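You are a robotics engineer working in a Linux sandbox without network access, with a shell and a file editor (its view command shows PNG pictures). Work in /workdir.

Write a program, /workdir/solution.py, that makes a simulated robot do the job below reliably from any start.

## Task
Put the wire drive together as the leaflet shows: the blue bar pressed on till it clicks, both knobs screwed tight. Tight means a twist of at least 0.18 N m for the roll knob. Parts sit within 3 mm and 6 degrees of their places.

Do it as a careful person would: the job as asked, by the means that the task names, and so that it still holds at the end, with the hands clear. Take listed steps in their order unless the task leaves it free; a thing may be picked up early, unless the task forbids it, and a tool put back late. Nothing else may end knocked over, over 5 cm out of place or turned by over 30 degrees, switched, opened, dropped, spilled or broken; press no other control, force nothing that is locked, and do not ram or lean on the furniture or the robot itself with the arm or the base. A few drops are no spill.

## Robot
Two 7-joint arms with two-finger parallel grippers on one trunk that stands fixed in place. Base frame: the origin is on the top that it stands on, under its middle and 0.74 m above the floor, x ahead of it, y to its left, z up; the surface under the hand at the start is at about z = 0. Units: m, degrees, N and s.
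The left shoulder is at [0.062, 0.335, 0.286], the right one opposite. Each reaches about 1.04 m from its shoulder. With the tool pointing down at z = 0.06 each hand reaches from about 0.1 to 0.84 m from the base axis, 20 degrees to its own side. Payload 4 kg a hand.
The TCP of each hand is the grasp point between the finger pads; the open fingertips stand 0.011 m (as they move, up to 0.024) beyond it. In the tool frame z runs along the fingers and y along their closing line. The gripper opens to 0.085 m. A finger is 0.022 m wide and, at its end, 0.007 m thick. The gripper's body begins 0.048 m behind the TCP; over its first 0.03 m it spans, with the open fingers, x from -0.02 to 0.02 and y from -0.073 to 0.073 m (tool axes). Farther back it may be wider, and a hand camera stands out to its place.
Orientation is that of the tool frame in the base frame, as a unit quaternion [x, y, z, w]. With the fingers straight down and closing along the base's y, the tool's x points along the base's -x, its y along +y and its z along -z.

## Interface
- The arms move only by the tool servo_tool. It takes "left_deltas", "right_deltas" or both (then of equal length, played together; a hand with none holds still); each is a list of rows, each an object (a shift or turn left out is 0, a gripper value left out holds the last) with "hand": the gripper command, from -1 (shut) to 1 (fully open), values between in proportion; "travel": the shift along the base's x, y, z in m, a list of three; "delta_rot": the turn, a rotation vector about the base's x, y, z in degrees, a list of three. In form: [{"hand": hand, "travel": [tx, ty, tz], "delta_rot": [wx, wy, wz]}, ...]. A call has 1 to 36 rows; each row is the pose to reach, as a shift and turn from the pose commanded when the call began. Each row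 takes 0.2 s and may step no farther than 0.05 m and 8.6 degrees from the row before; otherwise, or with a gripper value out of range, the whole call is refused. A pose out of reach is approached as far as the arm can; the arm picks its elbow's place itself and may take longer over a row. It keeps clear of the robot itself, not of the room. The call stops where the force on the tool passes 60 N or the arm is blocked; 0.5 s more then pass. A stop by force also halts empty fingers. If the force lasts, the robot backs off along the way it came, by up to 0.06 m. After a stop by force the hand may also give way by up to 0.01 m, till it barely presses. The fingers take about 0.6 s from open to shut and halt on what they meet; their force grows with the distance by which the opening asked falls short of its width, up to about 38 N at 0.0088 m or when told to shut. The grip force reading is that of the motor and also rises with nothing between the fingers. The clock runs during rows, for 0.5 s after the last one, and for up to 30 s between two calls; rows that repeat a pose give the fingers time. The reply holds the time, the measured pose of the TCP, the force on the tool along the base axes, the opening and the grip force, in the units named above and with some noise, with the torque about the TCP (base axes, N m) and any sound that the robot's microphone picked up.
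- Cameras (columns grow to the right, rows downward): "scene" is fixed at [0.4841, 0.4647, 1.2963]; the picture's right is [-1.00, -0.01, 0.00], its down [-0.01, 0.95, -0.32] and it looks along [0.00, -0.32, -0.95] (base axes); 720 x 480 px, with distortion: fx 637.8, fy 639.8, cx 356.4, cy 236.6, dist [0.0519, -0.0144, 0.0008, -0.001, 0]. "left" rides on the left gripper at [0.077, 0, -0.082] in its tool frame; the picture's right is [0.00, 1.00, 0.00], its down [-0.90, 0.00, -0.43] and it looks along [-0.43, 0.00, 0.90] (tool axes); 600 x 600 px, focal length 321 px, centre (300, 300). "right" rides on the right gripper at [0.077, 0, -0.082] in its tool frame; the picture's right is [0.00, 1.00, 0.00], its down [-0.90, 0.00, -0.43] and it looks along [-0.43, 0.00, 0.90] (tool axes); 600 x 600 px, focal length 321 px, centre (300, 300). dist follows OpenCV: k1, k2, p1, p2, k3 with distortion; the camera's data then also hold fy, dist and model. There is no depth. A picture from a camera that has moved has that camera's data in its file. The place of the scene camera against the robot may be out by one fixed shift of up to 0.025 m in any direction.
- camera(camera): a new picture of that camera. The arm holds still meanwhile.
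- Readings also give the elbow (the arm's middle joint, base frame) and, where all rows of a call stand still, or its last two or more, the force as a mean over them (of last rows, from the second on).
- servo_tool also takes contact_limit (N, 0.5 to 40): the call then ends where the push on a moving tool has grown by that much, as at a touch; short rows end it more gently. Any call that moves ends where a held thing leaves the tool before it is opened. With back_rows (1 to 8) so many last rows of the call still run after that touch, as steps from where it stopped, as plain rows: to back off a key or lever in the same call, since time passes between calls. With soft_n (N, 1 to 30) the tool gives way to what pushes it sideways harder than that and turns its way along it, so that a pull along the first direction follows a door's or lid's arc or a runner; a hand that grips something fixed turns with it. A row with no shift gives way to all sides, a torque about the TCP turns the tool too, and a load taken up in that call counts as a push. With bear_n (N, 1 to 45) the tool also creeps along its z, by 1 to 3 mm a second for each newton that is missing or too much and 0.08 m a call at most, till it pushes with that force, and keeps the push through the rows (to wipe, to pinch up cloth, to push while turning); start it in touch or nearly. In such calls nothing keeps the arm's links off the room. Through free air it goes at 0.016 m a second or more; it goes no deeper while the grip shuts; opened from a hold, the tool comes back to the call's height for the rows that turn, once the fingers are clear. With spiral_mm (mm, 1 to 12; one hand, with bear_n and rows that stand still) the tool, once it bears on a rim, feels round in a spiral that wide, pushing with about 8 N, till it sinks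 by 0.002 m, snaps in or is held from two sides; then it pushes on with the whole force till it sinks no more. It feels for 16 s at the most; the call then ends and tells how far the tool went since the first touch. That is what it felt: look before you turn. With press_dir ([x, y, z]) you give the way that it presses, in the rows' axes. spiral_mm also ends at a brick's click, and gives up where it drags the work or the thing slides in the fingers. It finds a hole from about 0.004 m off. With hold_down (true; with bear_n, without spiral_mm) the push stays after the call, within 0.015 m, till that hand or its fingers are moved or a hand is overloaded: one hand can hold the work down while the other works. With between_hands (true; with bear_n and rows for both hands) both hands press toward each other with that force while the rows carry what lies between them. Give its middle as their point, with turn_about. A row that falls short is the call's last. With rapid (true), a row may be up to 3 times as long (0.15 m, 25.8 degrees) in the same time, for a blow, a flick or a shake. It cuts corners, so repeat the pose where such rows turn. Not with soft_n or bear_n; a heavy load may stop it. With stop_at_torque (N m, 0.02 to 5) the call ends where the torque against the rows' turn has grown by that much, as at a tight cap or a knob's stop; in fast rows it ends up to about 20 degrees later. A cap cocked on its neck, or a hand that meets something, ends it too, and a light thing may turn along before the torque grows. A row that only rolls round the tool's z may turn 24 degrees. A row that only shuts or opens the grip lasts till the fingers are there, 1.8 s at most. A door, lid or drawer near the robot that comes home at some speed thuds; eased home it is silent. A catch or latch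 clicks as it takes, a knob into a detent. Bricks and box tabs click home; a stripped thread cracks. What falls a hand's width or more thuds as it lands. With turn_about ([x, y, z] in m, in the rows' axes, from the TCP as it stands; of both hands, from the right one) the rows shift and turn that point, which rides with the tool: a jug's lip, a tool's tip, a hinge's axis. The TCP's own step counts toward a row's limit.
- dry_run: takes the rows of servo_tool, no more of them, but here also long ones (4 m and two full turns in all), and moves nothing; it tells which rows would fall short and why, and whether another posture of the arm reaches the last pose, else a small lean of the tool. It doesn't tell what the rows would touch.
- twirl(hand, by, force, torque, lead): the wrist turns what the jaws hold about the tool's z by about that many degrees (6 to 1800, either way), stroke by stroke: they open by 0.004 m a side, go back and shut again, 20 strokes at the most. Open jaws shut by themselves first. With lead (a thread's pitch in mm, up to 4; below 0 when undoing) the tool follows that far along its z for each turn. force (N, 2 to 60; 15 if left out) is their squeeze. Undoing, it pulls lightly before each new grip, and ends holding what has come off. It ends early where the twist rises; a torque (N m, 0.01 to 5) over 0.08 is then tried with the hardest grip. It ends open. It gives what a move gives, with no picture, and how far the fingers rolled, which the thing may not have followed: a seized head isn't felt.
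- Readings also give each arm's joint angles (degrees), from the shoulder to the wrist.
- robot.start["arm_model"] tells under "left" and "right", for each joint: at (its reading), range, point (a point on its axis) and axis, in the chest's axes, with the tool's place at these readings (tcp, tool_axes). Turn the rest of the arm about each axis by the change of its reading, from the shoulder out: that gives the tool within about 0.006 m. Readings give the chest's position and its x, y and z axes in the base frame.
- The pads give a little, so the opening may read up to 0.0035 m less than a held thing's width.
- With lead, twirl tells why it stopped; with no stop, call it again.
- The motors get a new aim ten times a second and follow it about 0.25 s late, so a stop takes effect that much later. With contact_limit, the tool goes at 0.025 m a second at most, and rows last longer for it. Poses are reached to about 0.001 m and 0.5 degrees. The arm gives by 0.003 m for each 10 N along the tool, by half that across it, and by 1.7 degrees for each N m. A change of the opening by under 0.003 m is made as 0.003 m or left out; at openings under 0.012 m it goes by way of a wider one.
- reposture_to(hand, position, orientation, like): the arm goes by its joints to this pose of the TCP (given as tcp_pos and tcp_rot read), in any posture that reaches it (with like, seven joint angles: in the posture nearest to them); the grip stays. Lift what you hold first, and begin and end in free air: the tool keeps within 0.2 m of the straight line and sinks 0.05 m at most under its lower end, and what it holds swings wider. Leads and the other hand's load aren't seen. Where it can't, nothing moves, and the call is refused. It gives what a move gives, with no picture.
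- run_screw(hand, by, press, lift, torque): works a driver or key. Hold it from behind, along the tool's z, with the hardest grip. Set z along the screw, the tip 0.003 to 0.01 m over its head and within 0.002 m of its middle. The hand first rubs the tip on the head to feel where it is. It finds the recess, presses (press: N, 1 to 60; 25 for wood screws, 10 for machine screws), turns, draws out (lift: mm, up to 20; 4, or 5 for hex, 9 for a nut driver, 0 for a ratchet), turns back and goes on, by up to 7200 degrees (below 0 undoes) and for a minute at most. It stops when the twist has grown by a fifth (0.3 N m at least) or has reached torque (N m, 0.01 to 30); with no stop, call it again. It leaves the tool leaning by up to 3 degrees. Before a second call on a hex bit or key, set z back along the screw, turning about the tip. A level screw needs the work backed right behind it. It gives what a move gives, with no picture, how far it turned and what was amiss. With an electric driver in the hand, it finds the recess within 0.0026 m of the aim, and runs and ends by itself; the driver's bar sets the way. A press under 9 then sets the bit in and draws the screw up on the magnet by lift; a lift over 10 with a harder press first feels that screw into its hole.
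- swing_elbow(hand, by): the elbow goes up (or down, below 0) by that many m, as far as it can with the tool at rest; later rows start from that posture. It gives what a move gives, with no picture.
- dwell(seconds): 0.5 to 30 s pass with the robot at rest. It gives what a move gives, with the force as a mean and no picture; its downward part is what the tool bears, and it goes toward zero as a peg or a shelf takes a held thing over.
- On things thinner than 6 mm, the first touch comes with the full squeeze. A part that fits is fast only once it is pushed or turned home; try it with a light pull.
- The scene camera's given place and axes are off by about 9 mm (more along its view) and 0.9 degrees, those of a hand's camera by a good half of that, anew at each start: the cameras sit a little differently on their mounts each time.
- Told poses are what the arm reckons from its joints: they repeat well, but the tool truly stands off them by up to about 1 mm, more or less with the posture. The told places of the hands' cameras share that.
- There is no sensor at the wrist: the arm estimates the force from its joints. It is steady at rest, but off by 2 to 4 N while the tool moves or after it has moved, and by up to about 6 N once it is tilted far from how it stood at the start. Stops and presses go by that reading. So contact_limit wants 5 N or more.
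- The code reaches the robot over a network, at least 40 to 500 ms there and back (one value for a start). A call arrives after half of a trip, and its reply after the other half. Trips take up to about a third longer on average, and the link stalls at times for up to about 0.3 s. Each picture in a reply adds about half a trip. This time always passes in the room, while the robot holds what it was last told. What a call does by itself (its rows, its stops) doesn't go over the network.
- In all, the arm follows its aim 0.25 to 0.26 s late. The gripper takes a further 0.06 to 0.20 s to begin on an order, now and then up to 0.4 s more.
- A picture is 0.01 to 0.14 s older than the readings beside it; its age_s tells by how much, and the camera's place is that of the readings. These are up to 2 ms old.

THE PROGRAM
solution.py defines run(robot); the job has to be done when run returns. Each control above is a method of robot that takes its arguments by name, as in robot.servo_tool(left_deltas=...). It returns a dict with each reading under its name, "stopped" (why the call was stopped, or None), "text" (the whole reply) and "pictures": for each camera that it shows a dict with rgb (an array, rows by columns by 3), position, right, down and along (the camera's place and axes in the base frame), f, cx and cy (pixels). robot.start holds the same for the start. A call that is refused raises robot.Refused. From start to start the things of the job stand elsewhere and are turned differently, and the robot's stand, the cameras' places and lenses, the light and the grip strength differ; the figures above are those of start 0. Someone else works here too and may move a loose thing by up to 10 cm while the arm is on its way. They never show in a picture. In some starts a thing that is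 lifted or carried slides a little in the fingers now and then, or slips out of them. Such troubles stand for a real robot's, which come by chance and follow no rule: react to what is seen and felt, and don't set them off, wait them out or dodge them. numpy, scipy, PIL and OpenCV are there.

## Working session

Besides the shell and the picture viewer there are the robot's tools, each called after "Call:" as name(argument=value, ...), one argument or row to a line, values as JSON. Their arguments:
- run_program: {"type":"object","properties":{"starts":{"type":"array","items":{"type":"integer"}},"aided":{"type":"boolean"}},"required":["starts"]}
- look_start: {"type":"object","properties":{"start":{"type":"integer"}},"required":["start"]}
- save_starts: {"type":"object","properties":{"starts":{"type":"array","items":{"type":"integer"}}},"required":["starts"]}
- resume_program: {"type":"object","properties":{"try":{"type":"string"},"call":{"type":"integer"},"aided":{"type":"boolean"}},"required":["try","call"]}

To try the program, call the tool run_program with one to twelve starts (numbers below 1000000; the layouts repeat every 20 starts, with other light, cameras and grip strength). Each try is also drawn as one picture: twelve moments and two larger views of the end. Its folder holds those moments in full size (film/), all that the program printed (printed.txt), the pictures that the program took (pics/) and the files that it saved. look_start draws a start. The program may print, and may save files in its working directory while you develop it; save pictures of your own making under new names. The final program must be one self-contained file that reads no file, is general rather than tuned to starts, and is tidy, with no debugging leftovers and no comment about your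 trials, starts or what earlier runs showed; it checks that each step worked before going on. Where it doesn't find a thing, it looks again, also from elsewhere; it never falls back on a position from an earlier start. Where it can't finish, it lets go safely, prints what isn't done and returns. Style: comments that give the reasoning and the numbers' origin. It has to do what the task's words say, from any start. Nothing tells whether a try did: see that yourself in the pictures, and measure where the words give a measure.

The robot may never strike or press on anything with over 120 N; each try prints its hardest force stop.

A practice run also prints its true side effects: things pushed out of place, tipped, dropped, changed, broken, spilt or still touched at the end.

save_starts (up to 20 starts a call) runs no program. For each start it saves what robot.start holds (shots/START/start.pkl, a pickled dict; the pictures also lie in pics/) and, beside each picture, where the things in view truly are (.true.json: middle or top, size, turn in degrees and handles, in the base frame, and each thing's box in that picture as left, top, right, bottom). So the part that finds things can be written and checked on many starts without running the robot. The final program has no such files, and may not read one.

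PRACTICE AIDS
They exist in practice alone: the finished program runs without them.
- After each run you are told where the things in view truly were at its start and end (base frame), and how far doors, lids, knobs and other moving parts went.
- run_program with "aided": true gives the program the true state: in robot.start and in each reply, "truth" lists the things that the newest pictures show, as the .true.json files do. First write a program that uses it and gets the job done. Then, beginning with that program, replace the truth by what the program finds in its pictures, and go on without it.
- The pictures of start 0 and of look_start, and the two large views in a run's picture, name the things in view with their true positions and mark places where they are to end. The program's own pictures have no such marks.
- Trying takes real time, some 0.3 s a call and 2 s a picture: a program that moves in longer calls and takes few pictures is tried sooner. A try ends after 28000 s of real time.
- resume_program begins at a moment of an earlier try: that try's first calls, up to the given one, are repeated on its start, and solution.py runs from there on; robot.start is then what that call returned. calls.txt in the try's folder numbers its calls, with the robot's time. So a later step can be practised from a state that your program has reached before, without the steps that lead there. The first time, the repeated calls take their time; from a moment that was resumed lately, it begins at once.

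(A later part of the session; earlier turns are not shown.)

```bash
cd /workdir && sed -n 420,630p src/b_vision.py; cat src/c_arm.py
```

```text
def bore_shown(view, part, others):
    """The support for a roll's bore alone; from above, nothing else tells a steel roll from a knob."""
    in_camera = inv(view.pose) @ part.pose
    match = match_edges(view, part.kind, in_camera, others, 1.75)
    inner = norm(match.points[:, :2], axis=1) < 11
    return support(Match(view, *(column[inner] for column in match[1:])), in_camera)


def best_outline(clues, rest, middle):
    """Of the poses near a point that rest in one way, the one that runs best along edges."""
    start, steps = clues.view.on_level(clues.view.project(middle[None]), rest[2, 3])[0], range(-16, 17, 2)
    turns = np.array([turn(z=yaw) @ rest for yaw in range(0, 1 if rest[2, 2] > 0.9 else 180, 6)])
    poses = np.vstack([shift(start[0] + x, start[1] + y) @ turns for x in steps for y in steps])
    return poses[clues.scores(poses, 2.0).argmax()]


def traced_part(view, kind, pose, others):
    """A part that lies on the table within 4 mm of a pose, fitted to the picture's edges, and its support."""
    pose = best_pose([view], kind, [shift(x, y) @ pose for x in range(-4, 5) for y in range(-4, 5)], others)
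    pose, borne_out = fit_pose([view], kind, squared_up(view, kind, pose), (2, 2, 0, 0, 0, 6), others)
    part = Part(kind, pose)
    if kind.is_roll and part.is_upright():
        borne_out = min(borne_out, bore_shown(view, part, others) + 0.3)
    shown = in_sight(view, part, others)
    part.trust = borne_out * min(view.detail_at(pose[:3, 3]), 1.5) * shown ** 2
    return part, borne_out * (shown > (0.4 if part.is_upright() else 0.7))


def resting_part(view, tints, kind, blob, middle, others):
    """A part as it lies on the table, upright unless the picture clearly shows otherwise, and its support."""
    def consider(pose, merit, by_edges=False):
        part, borne_out = traced_part(view, kind, pose, others)
        body = (view.silhouette(part.solids()) > 0) & tints.free
        least_support, least_overlap = (0.75, 0.7 * blob.sum()) if by_edges else (0.55, 0.4 * body.sum())
        if borne_out > least_support and (body & blob).sum() > least_overlap:
            if kind is GUIDE:
                merit += 0.5 * bush_shown(view, tints, part.pose)
            if kind is BAR:  # its ridge shows so faintly that it lowers the support of an upright bar
                merit += 0.1 * part.is_upright() - 0.4 * ridge_belied(view, part.pose, others)
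            fits.append((borne_out + merit + 0.1 * part.is_upright(), part, borne_out))

    detail, fits = view.detail_at(middle), [(-np.inf, None, 0)]
    # A black flank mirrors the table and looks like a deep shadow, so such pixels have no vote.
    votes = blob - (tints.table & ~blob) * np.clip(2 * tints.light + 1.6, 0, 1)
    options = [best_silhouette(view, kind, rest, middle, votes)
               for rest in (kind.rests if detail > 0.6 else kind.rests[:1])]
    most = max(gain for gain, _ in options)
    for gain, pose in options:
        if gain > 0.8 * most:
            consider(pose, gain / most)
    # Where a roll mirrors the table, only its edges show all of it.
    if kind.is_roll and detail > 0.6 and max(fit[2] for fit in fits) < 0.85:
        clues = Clues(view, tints, kind)
        for rest in kind.rests:
            consider(best_outline(clues, rest, middle), 1, by_edges=True)
    return max(fits, key=lambda fit: fit[0])[1:]


def part_in_blob(view, tints, kind, blob, others):
    """The part that a blob belongs to, or None. Unless its edges leave no doubt, it must have table round it."""
    if blob.sum() < 25:
        return None
    middle = view.on_level(np.argwhere(blob).mean(0)[None, ::-1], kind.height / 2)[0]
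    detail = view.detail_at(middle)
    footprint = np.prod(np.ptp(kind.corners, axis=0)[:2]) * detail ** 2
    is_grazing = unit(view.eye - middle)[2] < 0.35
    if detail < 0.4 or is_grazing or not 0.15 * footprint < blob.sum() < 6 * footprint:
        return None
    part, borne_out = resting_part(view, tints, kind, blob, middle, others)
    if part is None or borne_out > 0.8 and part.trust > 0.8:
        return part
    body = view.silhouette(part.solids()) > 0
    ring = (view.silhouette(part.solids(9)) > view.silhouette(part.solids(3))) & tints.free
    around = ring & tints.table & ~blob
    if around.sum() <= 0.5 * ring.sum():
        return None
    darkest, usual = np.percentile(tints.light[body], [15, 50]) - np.median(tints.light[around])
    return None if kind is KNOB and darkest > -0.5 or kind is PRESSURE and usual < -0.55 else part


def spot_parts(view, tints, fixtures):
    """The loose parts that a picture shows on the table; of two readings of one, the better."""
    readings = []
    for kind in (GUIDE, BAR, DRIVE, PRESSURE, KNOB):  # the least telling looks last
        sure = [solid for part in readings if part.trust > 0.8 * np.clip(view.detail_at(part.pose[:3, 3]), 0.8, 1.5)
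                for solid in part.solids(1.5)]
        mask = tints.of(kind) & tints.free & (view.silhouette(sure) == 0)
        mask = cv2.morphologyEx(mask.astype(np.uint8), cv2.MORPH_OPEN, np.ones((2, 2)))
        for contour in cv2.findContours(mask, cv2.RETR_EXTERNAL, cv2.CHAIN_APPROX_NONE)[0]:
            blob = cv2.drawContours(np.zeros_like(mask), [contour], 0, 1, cv2.FILLED) > 0
            for _ in range(2):  # two of a kind may touch
                part = part_in_blob(view, tints, kind, blob, fixtures + sure)
                if part is None:
                    break
                blob &= view.silhouette(part.solids(1.5)) == 0
                readings.append(part)
    parts = []
    for part in sorted(readings, key=lambda part: -part.trust):
        if not any(part.overlaps(other) for other in parts):
            parts.append(part)
    return parts


class Clues:
    """What one picture says about very many poses of a part at once."""

    def __init__(self, view, tints, kind, where=True):
        self.view, self.core = view, kind.core.astype(np.float32)
        self.tint = cv2.GaussianBlur((tints.of(kind) & where).astype(np.float32), (0, 0), 2)
        soft = cv2.GaussianBlur(view.rgb, (0, 0), 1.0)
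        # Squaring doubles a slope's angle, so that it does not matter which side is the lighter.
        squares = (((cv2.Sobel(soft, -1, 1, 0) + 1j * cv2.Sobel(soft, -1, 0, 1)) / 8) ** 2).sum(2)
        squares *= where / (np.abs(squares) + FAINT_EDGE ** 2)
        self.edges = np.dstack([squares.real, squares.imag]).astype(np.float32)
        rims = np.hstack([[apply(solid.pose, solid.rims()[0]), *solid.rims()[1:]] for solid in kind.solids])
        self.rims = rims[:, ::len(rims[0]) // 48].astype(np.float32)

    def scores(self, poses, blur):
        """How well each pose's rims run along edges, and its core has the part's colour."""
        view, poses = self.view, (inv(self.view.pose) @ poses).astype(np.float32)
        axes, origins = poses[:, :3, :3].transpose(0, 2, 1), poses[:, None, :3, 3]
        points, along, first, second = self.rims
        sights = -origins @ poses[:, :3, :3] - points
        shown = ((sights * first).sum(2) > 0) | ((sights * second).sum(2) > 0)
        points, along = points @ axes + origins, along @ axes
        dx, dy = np.moveaxis(along[..., :2] - points[..., :2] * along[..., 2:] / points[..., 2:], 2, 0)
        edges = view.sample(view.pixels(points), cv2.GaussianBlur(self.edges, (0, 0), blur))
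        agreement = (edges[..., 0] * (dy * dy - dx * dx) - edges[..., 1] * 2 * dx * dy) / (dx * dx + dy * dy + 1e-3)
        tinted = view.sample(view.pixels(self.core @ axes + origins), self.tint)
        return (agreement * shown).mean(1) + 0.3 * tinted.mean(1)


def varied(poses, shifts, turns):
    poses = poses.copy()
    poses[:, :3, :3] = turns.as_matrix() @ poses[:, :3, :3]
    poses[:, :3, 3] += shifts
    return poses


def changes(before, view):
    """Where a picture of the housing differs from an earlier one that was taken in the same pose."""
    pixels = np.moveaxis(np.indices(view.rgb.shape[:2])[::-1], 0, -1)
    old = before.sample(before.project(view.on_level(pixels.reshape(-1, 2), 60).reshape(*pixels.shape[:2], 3)))
    old, new = (np.log(cv2.GaussianBlur(rgb, (0, 0), 1.0) + 20) for rgb in (old, view.rgb))
    new -= np.median(new - old)
    # The pose repeats to a millimetre, two pixels; the grain stays under 8 per cent.
    excess = np.maximum(cv2.erode(old, np.ones((5, 5))) - new, new - cv2.dilate(old, np.ones((5, 5))))
    differs = cv2.morphologyEx((excess.max(2) > 0.08).astype(np.uint8), cv2.MORPH_OPEN, np.ones((2, 2)))
    return cv2.erode(cv2.dilate(differs, np.ones((31, 31))), np.ones((17, 17))) > 0


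def perched_part(clues, kind, place, known):
    """A part that has come to lie anyhow on or against the known solids round a place, or None.

    Random poses where the pictures show its colour are scored, and the best of them in each
    spot are varied ever less.
    """
    random, views = np.random.default_rng(), [clue.view for clue in clues]
    radius, cell, corner, size = norm(kind.corners, axis=1).max(), 3, np.array([-150, -180, -5]), (100, 100, 48)
    spots = apply(place, corner + cell * np.indices(size).reshape(3, -1).T)
    room = room_from(known, spots)
    is_free = (room > -1.5) & (spots[:, 2] > 0)

    def sees(view, points):
        return view.inside(view.project(points)) & ~hidden_by(known + view.hand(0), points, view.eye)

    # For each cell, the share of the pictures that show the part's colour there, of those that can.
    tints = np.array([clue.view.sample(clue.view.project(spots.reshape(size[0], -1, 3)), clue.tint).ravel()
                      for clue in clues])
    tinted, likely = np.zeros(len(spots)), is_free & (tints.sum(0) > 0.9)
    seen = np.array([sees(view, spots[likely]) for view in views])
    tinted[likely] = (tints[:, likely] * seen).sum(0) / np.maximum(seen.sum(0), 2.5)
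    spots = spots[(room < radius) & (spots[:, 2] > 4) & (tinted > 0.45)]

    def possible(poses, least_tint=0.0):
        cores = (inv(place) @ poses)[:, :3] @ np.c_[kind.core, np.ones(len(kind.core))].T
        cells = np.round((cores - corner[:, None]) / cell).astype(int).swapaxes(0, 1)
        cells = np.ravel_multi_index(cells, size, mode='clip')
        return poses[is_free[cells].all(1) & (tinted[cells].mean(1) >= least_tint)]

    def fittest(poses, blur, each):
        """The best poses first, with no more than `each` that lie in one spot and face one way."""
        scores = [sum(clue.scores(poses[first:first + 5000], blur) for clue in clues)
                  for first in range(0, len(poses), 5000)]
        poses, counts = poses[np.argsort(-np.concatenate([[], *scores]))], Counter()
        facing = np.round(0.8 * poses[:, :3, 2]) * (not kind.is_roll)
        niches = map(tuple, np.c_[poses[:, :3, 3] // radius, facing].tolist())
        return poses[[counts.update([niche]) or counts[niche] <= each for niche in niches]]

    poses, count = np.zeros((0, 4, 4)), 40000
    for _ in range(30):  # few poses of the long bar fit in between the other things
        if len(poses) < min(30 * len(spots), 100000):
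            turns = Rotation.random(count, random)
            drawn = varied(np.tile(np.eye(4), (count, 1, 1)), random.choice(spots, count), turns)
            poses = np.vstack([poses, possible(drawn, 0.4)])
    if not len(poses):
        return None
    poses = fittest(poses, 2.5, 40)[:3000]
    for spread in np.geomspace(3, 0.5, 8):
        shifts, turns = random.normal(0, spread, (2, 10 * len(poses), 3))
        children = varied(np.repeat(poses, 10, axis=0), shifts, Rotation.from_rotvec(turns / radius))
        poses = fittest(np.vstack([poses, possible(children)]), max(0.7 * spread, 1), 30)[:2000]
    parts = []
    for pose in fittest(poses, 1, 1)[:20]:
        shown = [view for view in views if sees(view, apply(pose, kind.core)).mean() > 0.55]
        if len(shown) > 1:
            pose, borne_out = fit_pose(shown, kind, squared_up(shown[0], kind, pose), (2, 2, 2, 6, 6, 6), known)
            if borne_out > 0.68 and len(possible(pose[None], 0.3)):
                parts.append(Part(kind, pose, borne_out * min(len(shown), 4), is_perched=True))
    return max(parts, key=lambda part: part.trust, default=None)


# ---------------------------------------------------------------------------- the arms

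UPPER_ARM, FOREARM, WRIST_TO_TCP = 421.0, 314.0, 309.5  # from the robot's arm model
MOST_ROLL = 150  # the last joint turns 175 either way; the elbow's own swing takes up the rest


def pose_of(stance):
    """The tool's pose for a stance: its position, its lean about x and y, and its yaw."""
    return shift(*stance[:3]) @ turn(*stance[3:5]) @ turn(z=stance[5]) @ DOWN


def stance_of(pose, near_yaw=0.0):
    lean = unit(np.cross(-UP, pose[:3, 2])) * angle_between(-UP, pose[:3, 2])
    yaw = yaw_of(turn(*-lean) @ pose @ DOWN)
    return np.r_[pose[:3, 3], lean[:2], yaw + 360 * round((near_yaw - yaw) / 360)]


def going_on(stances, poses):
    """The stances, followed by those of poses that differ by less than half a turn."""
    for pose in poses:
        stances = [*stances, stance_of(pose, stances[-1][5])]
    return stances


def between(stances, step, swing=7.0):
    """Poses along straight legs through the stances, no more than a step and a swing apart."""
    poses = []
    for start, end in zip(stances, stances[1:]):
        way = end - start
        count = int(np.ceil(max(norm(way[:3]) / step, norm(way[3:]) / swing)))
        poses += [pose_of(start + way * (done + 1) / count) for done in range(count)]
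    return poses


class Arm:
    def __init__(self, robot, side):
        self.robot, self.side = robot, side
        self.outward = 1 if side == 'left' else -1
        self.shoulder = np.array([60.0, 335.0 * self.outward, 286.0])
        self.offset = self.mount = np.eye(4)  # they correct the camera's told place, in the base's and its own axes
        self.clicks = 0  # how many it has heard
        self.read(robot.start)

    def read(self, reply):
        self.reply = reply
        self.pose = shift(*np.array(reply[f'{self.side}_tcp_pos']) * 1000)
        self.pose[:3, :3] = Rotation.from_quat(reply[f'{self.side}_tcp_rot']).as_matrix()
        self.opening = reply[f'{self.side}_grip_width'] * 1000
        _, lift, _, _, _, bend, roll = reply[f'{self.side}_joint angles']
        self.roll = -self.outward * roll
        # Shoulder and wrist can each flip to the far side of straight, where their neighbours run out of travel.
        self.is_flipped = lift < -12 or bend < 0
        self.twist = reply[f'{self.side}_torque'][2]
        self.clicks += len(re.findall('heard:.*(snap|click)', reply.get('text', '')))

    def ask(self, control, **arguments):
        try:
            return getattr(self.robot, control)(**arguments)
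        except self.robot.Refused as refusal:
            raise Setback(f'the robot refused: {refusal}') from refusal

    def look(self):
        return View(self.ask('camera', camera=self.side)['pictures'][self.side], self)

    def to_wrist(self, pose):
        return pose[:3, 3] - WRIST_TO_TCP * pose[:3, 2] - self.shoulder

    def heading(self, pose):
        way = self.to_wrist(pose)
        return np.degrees(np.arctan2(way[1], way[0]))

    def roll_at(self, pose):
        """The wrist's roll with the elbow up, 0 with the camera away from the shoulder.

        It is infinite where the arm would be nearly stretched or folded, or its wrist nearly
        straight, at the end of its bend, or close by the other arm's shoulder.
        """
        way = self.to_wrist(pose)
        reach, beside_other, way = norm(way), np.hypot(way[0], way[1] + 2 * self.shoulder[1]), unit(way)
        if not 290 < reach < 722 or beside_other < 200:
            return np.inf
        along = (UPPER_ARM ** 2 - FOREARM ** 2 + reach ** 2) / (2 * reach)
        forearm = (reach - along) * way - np.sqrt(UPPER_ARM ** 2 - along ** 2) * unit(UP - way[2] * way)
        if not 14 < angle_between(forearm, pose[:3, 2]) < 112:
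            return np.inf
        return np.degrees(np.arctan2(forearm @ pose[:3, 1], forearm @ pose[:3, 0]))

    def reaches(self, *poses):
        return all(abs(self.roll_at(pose)) < MOST_ROLL for pose in poses)

    def stance(self, pose=None):
        """The stance of a pose, or the present one, its yaw counting whole turns as the wrist does."""
        if pose is None:
            pose, roll = self.pose, self.roll
        else:
            roll = self.roll_at(pose)
        return stance_of(pose, self.heading(pose) + 180 + np.clip(roll, -180, 180))

    def rows(self, poses):
        rows, before = [], np.zeros(3)
        for pose in poses:
            # Past half a turn the rotation vector has to grow on, not flip over.
            short = turn_of(pose @ inv(self.pose))
            before = min(short, short - 360 * unit(short), key=lambda way: norm(way - before))
            rows.append({'travel': ((pose - self.pose)[:3, 3] / 1000).tolist(), 'delta_rot': before.tolist()})
        return {f'{self.side}_deltas': rows}

    def can_follow(self, stances):
        """Ask the robot, which also knows its elbow's place and its own body."""
        poses = between(stances, 400, 80)
        return not poses or 'every row is in reach' in self.ask('dry_run', **self.rows(poses))['text']

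    def follow(self, stances, step, **options):
        """Move through the stances; tells whether the last one was reached.

        The arm ignores an error under 1 mm after a long step but not after a short one, so the
        last step is 3 mm long, and it is repeated for the arm to settle.
        """
        way = stances[-1] - stances[-2]
        if step > 3 and norm(way[:3]) > 6:
            stances = [*stances[:-1], stances[-1] - way * 3 / norm(way[:3]), stances[-1]]
        poses = between(stances, step)
        for first in range(0, len(poses), 34):
            some = poses[first:first + 34]
            self.read(self.ask('servo_tool', **self.rows(some + some[-1:] * 2), **options))
            if self.reply['stopped'] or apart(self.pose, some[-1]) > 5:
                return False
        return True

    def move(self, *poses, step=30.0, **options):
        return self.follow(going_on([self.stance()], poses), step, **options)

    def grip(self, opening):
        if abs(opening - self.opening) > 1.5:
            row = {'hand': float(np.clip(2 * opening / FULLY_OPEN - 1, -1, 1))}
            self.read(self.ask('servo_tool', **{f'{self.side}_deltas': [row, row]}))

    def bear(self, force, **options):
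        """Push straight down with a force, standing still for 1.6 s or as long as a spiral takes."""
        rows = self.rows([self.pose] * 8)
        self.read(self.ask('servo_tool', **rows, bear_n=force, press_dir=[0, 0, -1], **options))

    def reposture(self):
        """Bring the elbow up and the wrist's bend down, if the robot can, the tool ending where it is."""
        with contextlib.suppress(Setback):
            self.read(self.ask('reposture_to', hand=self.side, position=self.reply[f'{self.side}_tcp_pos'],
                               orientation=self.reply[f'{self.side}_tcp_rot'], like=[35, 25, 0, 75, 0, 90, 0]))

    def twirl(self, **options):
        self.read(self.ask('twirl', hand=self.side, **options))
```

```bash
cd /workdir && cat src/d_plan.py
```

```text
# ---------------------------------------------------------------------------- the table

class Bench:
    """What stands on the table, as far as it has been seen."""

    def __init__(self, housing, leaflet, length):
        self.fitted, self.loose = [], []
        self.unseen = np.zeros((0, 3))  # places that a search has still to look at
        self.proven = [(0, 0), (60, 335), (60, -335)]  # places where something was seen to stand on the table
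        self.place(housing, leaflet, length)

    def place(self, housing, leaflet, length):
        self.housing, self.leaflet = housing, leaflet
        self.board = leaflet_solids(leaflet, length)
        self.fixed_points = np.vstack([solid.skin(10) for solid in self.board + STAND]
                                      + [solid.skin(4) for solid in placed(HOUSING.solids, housing)])

    def fixtures(self):
        return (self.board + STAND + placed(HOUSING.solids, self.housing, 3)
                + [solid for part in self.fitted for solid in part.solids(2)])

    def solids(self, *left_out):
        return placed(HOUSING.solids, self.housing) + [solid for part in self.fitted + self.loose
                                                       if part not in left_out for solid in part.solids()]

    def obstacles(self, *left_out):
        """Points on everything that the hand must not touch."""
        return np.vstack([self.fixed_points] + [apply(part.pose, part.kind.skin)
                                                for part in self.fitted + self.loose if part not in left_out])

    def update(self, view):
        """Take in the loose parts that a picture shows, and return them."""
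        tints = Tints(view, self.fixtures())
        seen = spot_parts(view, tints, self.fixtures())
        for old in list(self.loose):
            twin = next((new for new in seen if new.overlaps(old)), None)
            body = view.silhouette(old.solids(-1)) > 0
            if (twin is None or twin.kind is not old.kind) and body.sum() > 100 and not old.is_perched:
                # Where the colours fail, the edges may still show it where it was.
                again, borne_out = traced_part(view, old.kind, old.pose, self.fixtures())
                if borne_out > 0.7 and again.trust > (twin.trust if twin else 0):
                    seen, twin = [new for new in seen if new is not twin] + [again], again
            if twin is None:
                if body.sum() > 20 and tints.table[body].mean() > 0.7:
                    self.loose.remove(old)
            elif twin.trust > 0.7 * old.trust:
                self.loose.remove(old)
            else:
                seen.remove(twin)
        self.loose += seen
        self.proven += [part.pose[:2, 3] for part in seen if part.trust > 0.8]
        shown = view.inside(view.project(self.unseen), 30) & (view.detail_at(self.unseen) > 0.8)
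        shown &= ~hidden_by(placed(self.fixtures(), np.eye(4), 8) + view.hand(8), self.unseen, view.eye)
        self.unseen = self.unseen[~shown]
        return seen

    def add_perched(self, kind, place, pictures):
        """Take in a part that lies on something round a place. Each picture comes with where to look in it."""
        for view, _ in pictures:
            self.update(view)
        # Taken to lie flat, such a part may have been half recognized.
        vague = [part for part in self.loose
                 if part.kind is kind and part.trust < 1.2 and norm((part.pose - place)[:2, 3]) > 5]
        clues = [Clues(view, Tints(view, self.fixtures()), kind, where) for view, where in pictures]
        part = clues and perched_part(clues, kind, place, self.solids(*vague))
        if part:
            self.loose = [other for other in self.loose if other not in vague or not other.overlaps(part)] + [part]

    def begin_search(self):
        """Count all places as unseen where a part may lie within reach."""
        places = np.array([(x, y, 10.0) for x in range(80, 1000, 30) for y in range(-480, 500, 30)])
        self.unseen = places[room_from(self.fixtures(), places) > 3]

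    def free_spots(self):
        """Places with room for a part and the fingers.

        They lie between things that stand on the table, so they are surely on it too.
        """
        outline = cv2.convexHull(np.float32([*self.proven, self.housing[:2, 3], self.leaflet[:2, 3]]))
        obstacles = self.obstacles()
        obstacles = obstacles[obstacles[:, 2] < 100, :2]
        return [(x, y) for x in range(0, 900, 25) for y in range(-500, 500, 25)
                if cv2.pointPolygonTest(outline, (x, y), True) > 20
                and norm(obstacles - (x, y), axis=1).min() > 60]


# ---------------------------------------------------------------------------- planning

STAND_OFF = 70.0   # the last look at a part is taken from so far back
PICK_GAP = 10.0    # the fingers come down so much wider than the part
NARROW_GAP = 5.0   # or so much where there is little room, as on the housing
SWEEP_LENGTH = 50.0  # makes room for a finger and its heel
LOOSE_HEIGHT = 31.0  # the tallest part; one may stand anywhere, unseen

# The tool's pose on a part, the part's width there, and the tool's pose that then seats the
# part: None if the grasp is only good for moving it to a free spot.
Grasp = namedtuple('Grasp', 'tool width home gap', defaults=[PICK_GAP])
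# Where the shut fingertips meet a part, and the way that they then slide it: from behind, or by its top.
Sweep = namedtuple('Sweep', 'tool way is_on_top')
# A part in the fingers, with its pose in the tool's frame and the support for that pose.
Load = namedtuple('Load', 'kind pose width support')


@functools.lru_cache(maxsize=64)
def hand_solids(width, gap):
    """The hand as it opens by a gap round a width. The palm, known less well, counts as 4 mm larger."""
    solids = finger_solids(width + gap, fingertip(width)) + placed(PALM, np.eye(4), 4)
    return solids, np.vstack([solid.corners() for solid in solids])


def clearance(tool, width, gap, obstacles, load=None, floor=0.0):
    """The least distance from the hand and its load to the obstacles and the floor."""
    solids, corners = hand_solids(width, gap)
    if load:
        solids = solids + placed(load.kind.solids, load.pose)
        corners = np.vstack([corners, apply(load.pose, load.kind.corners)])
    local = apply(inv(tool), obstacles)
    local = local[((local > corners.min(0) - 20) & (local < corners.max(0) + 20)).all(1)]
    return min([20, apply(tool, corners)[:, 2].min() - floor]
               + [solid.distance(local).min() for solid in solids if len(local)])


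def lean_of(tool):
    return angle_between(tool[:3, 2], -UP)


def closing_along(line):
    """The yaw that lays y along a level line."""
    return turn(z=np.degrees(np.arctan2(-line[0], line[1])))


def purchase(pinch, in_tool):
    """How far inside the rims of both pads a part is touched."""
    tip, depths = fingertip(pinch.width), []
    for face in pinch.faces:
        x, _, z = apply(in_tool, face).T
        depths.append(np.minimum(PAD_HALF_WIDTH - np.abs(x), tip - z).max())
    return min(depths)


def landing(load):
    """The tool's pose that puts its load down at the origin, as nearly upright as it can, or None.

    The pads must be level and the hand clear of the table. The tool may lean by 60 degrees,
    but past 46 a roll is rather let go at a slant.
    """
    def flaws(tool):
        part = tool @ load.pose
        return load.kind.quarter_turns(part), tool[2, 2] > -0.69, -abs(part[2, 2])

    tools = load.kind.lyings @ inv(load.pose)
    corners = hand_solids(load.width, PICK_GAP)[1]
    tools = [tool for tool in tools[(tools[:, 2, 2] < -0.49) & (np.abs(tools[:, 2, 1]) < 0.1)]
             if apply(tool, corners)[:, 2].min() > 1]
    return min(tools, key=flaws, default=None)


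def released(load, tool):
    return Part(load.kind, load.kind.settled(tool @ load.pose))


class Planner:
    """Chooses grasps, viewpoints and routes for one arm."""

    def __init__(self, arm, bench):
        self.arm, self.bench = arm, bench
        self.tried = []  # tool poses used for the part at hand; if it takes another go, others come first

    def repeats(self, tool):
        return sum(apart(tool, old) < 15 and norm(turn_of(inv(old) @ tool)) < 25 for old in self.tried)

    def effort(self, tool):
        """Lower for an upright tool with its wrist in mid-range, and near its present yaw."""
        swing = abs(self.arm.stance(tool)[5] - self.arm.stance()[5])
        roll = abs(self.arm.roll_at(tool))
        return 3 * lean_of(tool) + max(roll - 90, 0) + 0.3 * swing + 150 * self.repeats(tool)

    def holds(self, kind, seat):
        """Grasps, given in a part's frame, in which the hand can seat it; each with a cost."""
        obstacles, found = self.bench.obstacles(*(part for part in self.bench.loose if part.is_perched)), []
        for (line, width, _), offset in itertools.product(kind.pinches, kind.offsets):
            hold = closing_along(line) @ shift(offset, 0, kind.tips + fingertip(width)) @ DOWN
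            tool = seat @ hold
            if line[2] == 0 and self.arm.reaches(tool, shift(z=80) @ tool):
                room = clearance(tool, width, NARROW_GAP, obstacles)
                if room > 1.2:
                    cost = 60 * max(2.8 - room, 0) + 2 * abs(offset)
                    found.append((cost + max(abs(self.arm.roll_at(tool)) - 90, 0), Grasp(hold, width, tool)))
        return found

    def best(self, options, part):
        """The cheapest of (cost, grasp) options that has room; tight ones come last."""
        obstacles = self.bench.obstacles(part)
        options = [(cost + self.effort(grasp.tool), grasp) for cost, grasp in options
                   if self.arm.reaches(grasp.tool, grasp.tool @ shift(z=-STAND_OFF))
                   and self.repeats(grasp.tool) < 2]
        options.sort(key=lambda option: option[0])
        rooms, given = {}, set()
        for gap, least in ((PICK_GAP, 4), (PICK_GAP, 1), (NARROW_GAP, 0.5)):
            for _, grasp in options:
                key = grasp.tool.round(2).tobytes()
                if (key, gap) not in rooms:
                    # The fingertips come near the table on purpose, so it counts as lower.
                    rooms[key, gap] = min(clearance(grasp.tool @ shift(z=-back), grasp.width, gap, obstacles, floor=-2)
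                                          for back in (0, STAND_OFF / 3, STAND_OFF))
                if rooms[key, gap] > least and key not in given:
                    given.add(key)
                    yield grasp._replace(gap=gap)

    def direct_grasps(self, part, holds):
        turns = [turn(z=yaw) for yaw in range(0, 360, part.kind.period or 10)]
        return self.best([(cost, hold._replace(tool=part.pose @ same @ hold.tool))
                          for cost, hold in holds for same in turns], part)

    def free_grasps(self, part, righting):
        """Grasps with a leaning tool, for giving a part a quarter turn or just moving it."""
        kind, options = part.kind, []
        turns_left = 2 if part.is_perched else kind.quarter_turns(part.pose) - righting
        leans = (35, 40, 45, 50, 55) if righting and not kind.is_roll else (0, 15, 30, 38, 45, 55)
        pitches = set(np.outer(leans, (-1, 1)).flat)
        offsets = (0, -22, 22, -35, 35) if kind is BAR else (0, -5, 5, -8, 8, -11, 11)
        lifts = range(0, 21, 4) if part.is_perched else (0,)
        waist = kind.waist if righting or kind is KNOB else 0
        for pinch in kind.pinches:
            closing = part.pose[:3, :3] @ pinch.line
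            if abs(closing[2]) > (0.6 if part.is_perched else 0.09):
                continue
            frame = closing_along(closing) @ turn(x=np.degrees(np.arcsin(closing[2])) * part.is_perched)
            middle = apply(part.pose, waist * (UP - pinch.line[2] * pinch.line))
            for pitch, offset, lift in itertools.product(pitches, offsets, lifts):
                axes = frame @ turn(y=pitch) @ DOWN
                # The pads' square ends are centred on this point; their corners stay off the table.
                point = middle + apply(frame, np.array([offset, 0, lift]))
                point[2] = max(point[2], 3 + PAD_HALF_WIDTH * (abs(axes[2, 0]) + abs(axes[2, 2])))
                tool = shift(*point) @ axes @ shift(z=PAD_HALF_WIDTH - fingertip(pinch.width))
                load = Load(kind, inv(tool) @ part.pose, pinch.width, 0)
                depth = purchase(pinch, load.pose)
                after = landing(load) if depth > 3 and self.arm.reaches(tool) else None
                if after is not None and kind.quarter_turns(after @ load.pose) <= turns_left:
                    cost = 4 * lean_of(after) + 3 * abs(offset) + 15 * max(8 - depth, 0)
                    options.append((cost, Grasp(tool, pinch.width, None)))
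        return self.best(options, part)

    def onward_grasps(self, part, holds):
        """Grasps that take a part to its seat or, if it is not upright, a quarter turn nearer to that."""
        if part.is_perched:
            return iter(())
        return self.direct_grasps(part, holds) if part.is_upright() else self.free_grasps(part, True)

    def resting_places(self, load, holds):
        """Poses of the tool that set the load down on a free spot, as nearly upright as it can.

        With `holds`, the part must then lie so that the next grasp can take it onward.
        """
        obstacles, down = self.bench.obstacles(), landing(load)
        # Best is a spot in the middle of the arm's reach, near by, and not on the other arm's side.
        spots = sorted(self.bench.free_spots(),
                       key=lambda spot: abs(norm(spot - self.arm.shoulder[:2]) - 520)
                       + 0.3 * norm(spot - self.arm.pose[:2, 3]) + max(-self.arm.outward * spot[1], 0))
        for spot in spots[:40] if down is not None else ():
            tools = [shift(*spot) @ turn(z=yaw) @ down for yaw in range(0, 360, 20)]
            tools = [tool for tool in tools if self.arm.reaches(tool, tool @ shift(z=-STAND_OFF))]
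            for tool in sorted(tools, key=self.effort):
                room = min(clearance(pose, load.width, PICK_GAP, obstacles, load, floor=-8)
                           for pose in (tool, shift(z=45) @ tool, tool @ shift(z=-STAND_OFF)))
                if room > 7 and (not holds or next(self.onward_grasps(released(load, tool), holds), None)):
                    yield tool
                    break

    def grasp(self, part, holds):
        """The best way to take a part onward, or else to a better place on the table."""
        for grasp in itertools.chain(itertools.islice(self.onward_grasps(part, holds), 6),
                                     itertools.islice(self.free_grasps(part, False), 6)):
            load = Load(part.kind, inv(grasp.tool) @ part.pose, grasp.width, 0)
            if grasp.home is not None or next(self.resting_places(load, holds), None) is not None:
                return grasp
        return None

    def ways_out(self, part):
        """Level ways that bring a part into the open without running into anything, best first."""
        others = self.bench.board + STAND + self.bench.solids(part)
        skin, ways = apply(part.pose, part.kind.skin), []
        for way in SWEEP_LENGTH * circle(24):
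            first, *on_the_way, last = (room_from(others, skin + share * way).min() for share in np.linspace(0, 1, 9))
            overlap = max(min(first, 0) - min(*on_the_way, last), 0)
            ways.append((10 * overlap - min(last, 50) + 0.2 * way @ unit(part.pose[:3, 3] - self.arm.shoulder), way))
        return sorted(ways, key=lambda way: way[0])[:8]

    def sweeps(self, part):
        """Ways to slide a part that there is no room to grip, best first."""
        skin, middle, touches = apply(part.pose, part.kind.skin), part.pose[:3, 3], []
        top = skin[skin[:, 2] > skin[:, 2].max() - 1]
        # What stands tall or on a round side would shoot out from under the fingertips.
        is_steady = np.ptp(skin[:, 2]) < 20
        for cost, way in self.ways_out(part):
            behind = middle + unit(way) * ((skin - middle) @ unit(way)).min()
            touches += [(cost + back / 2, np.r_[behind[:2], height] - back * unit(way), way, False)
                        for back in (6, 14, 22) for height in (skin[:, 2].min() + 3, middle[2])]
            leading = top[np.argsort(top @ way)[[len(top) // 2, -len(top) // 6]]]
            touches += [(cost + (15 if is_steady else 60), point + 0.2 * (top.mean(0) - point), way, True)
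                        for point in leading]
        tools = [turn(*lean * axis) @ turn(z=yaw) @ DOWN for lean in (0, 15, 30, 45)
                 for axis in circle(8 if lean else 1) for yaw in range(0, 360, 30)]
        options = []
        for axes in tools:
            lowest = np.r_[np.clip(-10 * axes[2, :2], -1, 1) * [PAD_HALF_WIDTH, 7.5], fingertip(0)]
            if self.arm.reaches(shift(*middle) @ axes @ shift(*-lowest)):
                options += [(cost + lean_of(axes) / 2, Sweep(shift(*point) @ axes @ shift(*-lowest), way, is_on_top))
                            for cost, point, way, is_on_top in touches]
        obstacles = self.bench.obstacles(part)
        for _, sweep in sorted(options, key=lambda option: option[0]):
            tool, end = sweep.tool, shift(*sweep.way) @ sweep.tool
            path = [tool, shift(*sweep.way / 2) @ tool, end,
                    *(pose @ shift(z=-back) for pose in (tool, end) for back in (STAND_OFF / 3, STAND_OFF))]
            if (all(clearance(pose, 0, 0, obstacles) > 1.5 for pose in path)
                    and (sweep.is_on_top or clearance(tool, 0, 0, skin) > 2)
                    and self.arm.reaches(*path) and not self.repeats(tool)):
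                yield sweep

    def sight(self, tool, part):
        """How good a view the camera has of a part, up to 1; of the guide, it should include the bush."""
        eye = apply(tool, CAMERA)
        is_side_on = part.kind is GUIDE and abs(unit(apply(inv(part.pose), eye))[0]) < 0.3
        hidden = hidden_by(self.bench.fixtures(), apply(part.pose, 0.8 * part.kind.skin), eye)
        is_flat = unit(eye - part.pose[:3, 3])[2] < 0.5
        return 1 - hidden.mean() - 0.25 * is_side_on - 0.5 * is_flat - 0.3 * self.repeats(tool)

    def vantages(self, point, distances, leans=(0,), rank=lambda tool: 0):
        """Poses from which the hand, open or shut, points at a point and its camera sees it.

        They come by their rank and, within one rank, the nearer and easier ones first.
        """
        axes = apply(closing_along(np.cross(point - self.arm.shoulder, UP)), circle(8))
        tools = [shift(*point) @ turn(*lean * axis) @ turn(z=yaw) @ DOWN @ shift(z=-distance)
                 for distance in distances for lean in leans for axis in axes[:8 if lean else 1]
                 for yaw in range(0, 360, 30)]
        obstacles = self.bench.obstacles()
        for tool in sorted(filter(self.arm.reaches, tools),
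                           key=lambda tool: (rank(tool), self.effort(tool) + 3 * norm(tool[:3, 3] - point))):
            if (min(clearance(tool, 0, gap, obstacles, floor=LOOSE_HEIGHT) for gap in (25, FULLY_OPEN)) > 10
                    and not hidden_by(self.bench.board + STAND, point[None], apply(tool, CAMERA))[0]):
                yield tool

    def flank_views(self, x, y):
        """Poses from which the camera sees two of the housing's flanks and under its plate, at a corner."""
        corner, outside = apply(self.bench.housing, np.array([[x, y, 20], [3 * x, 3 * y, 200]]))
        return self.vantages(corner, [140], (0, 20), lambda tool: norm(apply(tool, CAMERA) - outside) // 30)

    def routes(self, goal, load):
        """Clear ways to the goal, the lowest first: up, across, and down.

        Where the camera would swing into the leaflet, the way bends out in front of it, or the
        turning is done before or after.
        """
        start, end = self.arm.stance(), self.arm.stance(goal)
        obstacles, rooms = self.bench.obstacles(), {}

        def room_at(pose, floor):
            key = (pose.round(1).tobytes(), floor)
            if key not in rooms:
                is_reached = self.arm.roll_at(pose) < np.inf
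                rooms[key] = clearance(pose, self.arm.opening, 0, obstacles, load, floor) if is_reached else -99
            return rooms[key]

        def is_clear(stances, room, floor, step=25):
            return all(room_at(pose, floor) >= room for pose in between(stances, step, 12))

        def top(stance, height):
            """The end of a clear way up: straight, back along the tool, or flatter still."""
            pose, climb = pose_of(stance), max(height - stance[2], 0)
            for slant in (0, 1, 2):
                way = climb * (UP + slant * (pose[:3, 2] / pose[2, 2] - UP))
                if is_clear([stance, stance + np.r_[way, 0, 0, 0]], min(room_at(pose, -9) - 1, 2), -9, 10):
                    return stance + np.r_[way, 0, 0, 0]
            return None

        if norm(end[:2] - start[:2]) < 15 and is_clear([start, end], 5, 0, 10):
            yield [start, end]
        lowest = min(start[2], end[2])
        for height in np.arange(lowest, max(lowest, 300) + 1, 15):
            first, last = top(start, height), top(end, height)
            if first is None:  # a part that is hooked on something can still only leave upward
                first = np.r_[start[:2], height, start[3:]]
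            if last is None or room_at(pose_of(last), LOOSE_HEIGHT) < 10:
                continue
            for bend, shares in itertools.product((0, 80, 160), ((0.5, 0.5), (0, 1), (1, 1), (0, 0))):
                middle = (first + last)[:5] / 2 - bend * np.r_[self.bench.leaflet[:3, 1], 0, 0]
                across = [first, *(np.r_[middle, start[5] + share * (end - start)[5]] for share in shares), last]
                if is_clear(across, 10, LOOSE_HEIGHT):
                    yield [start, *across, end]
```

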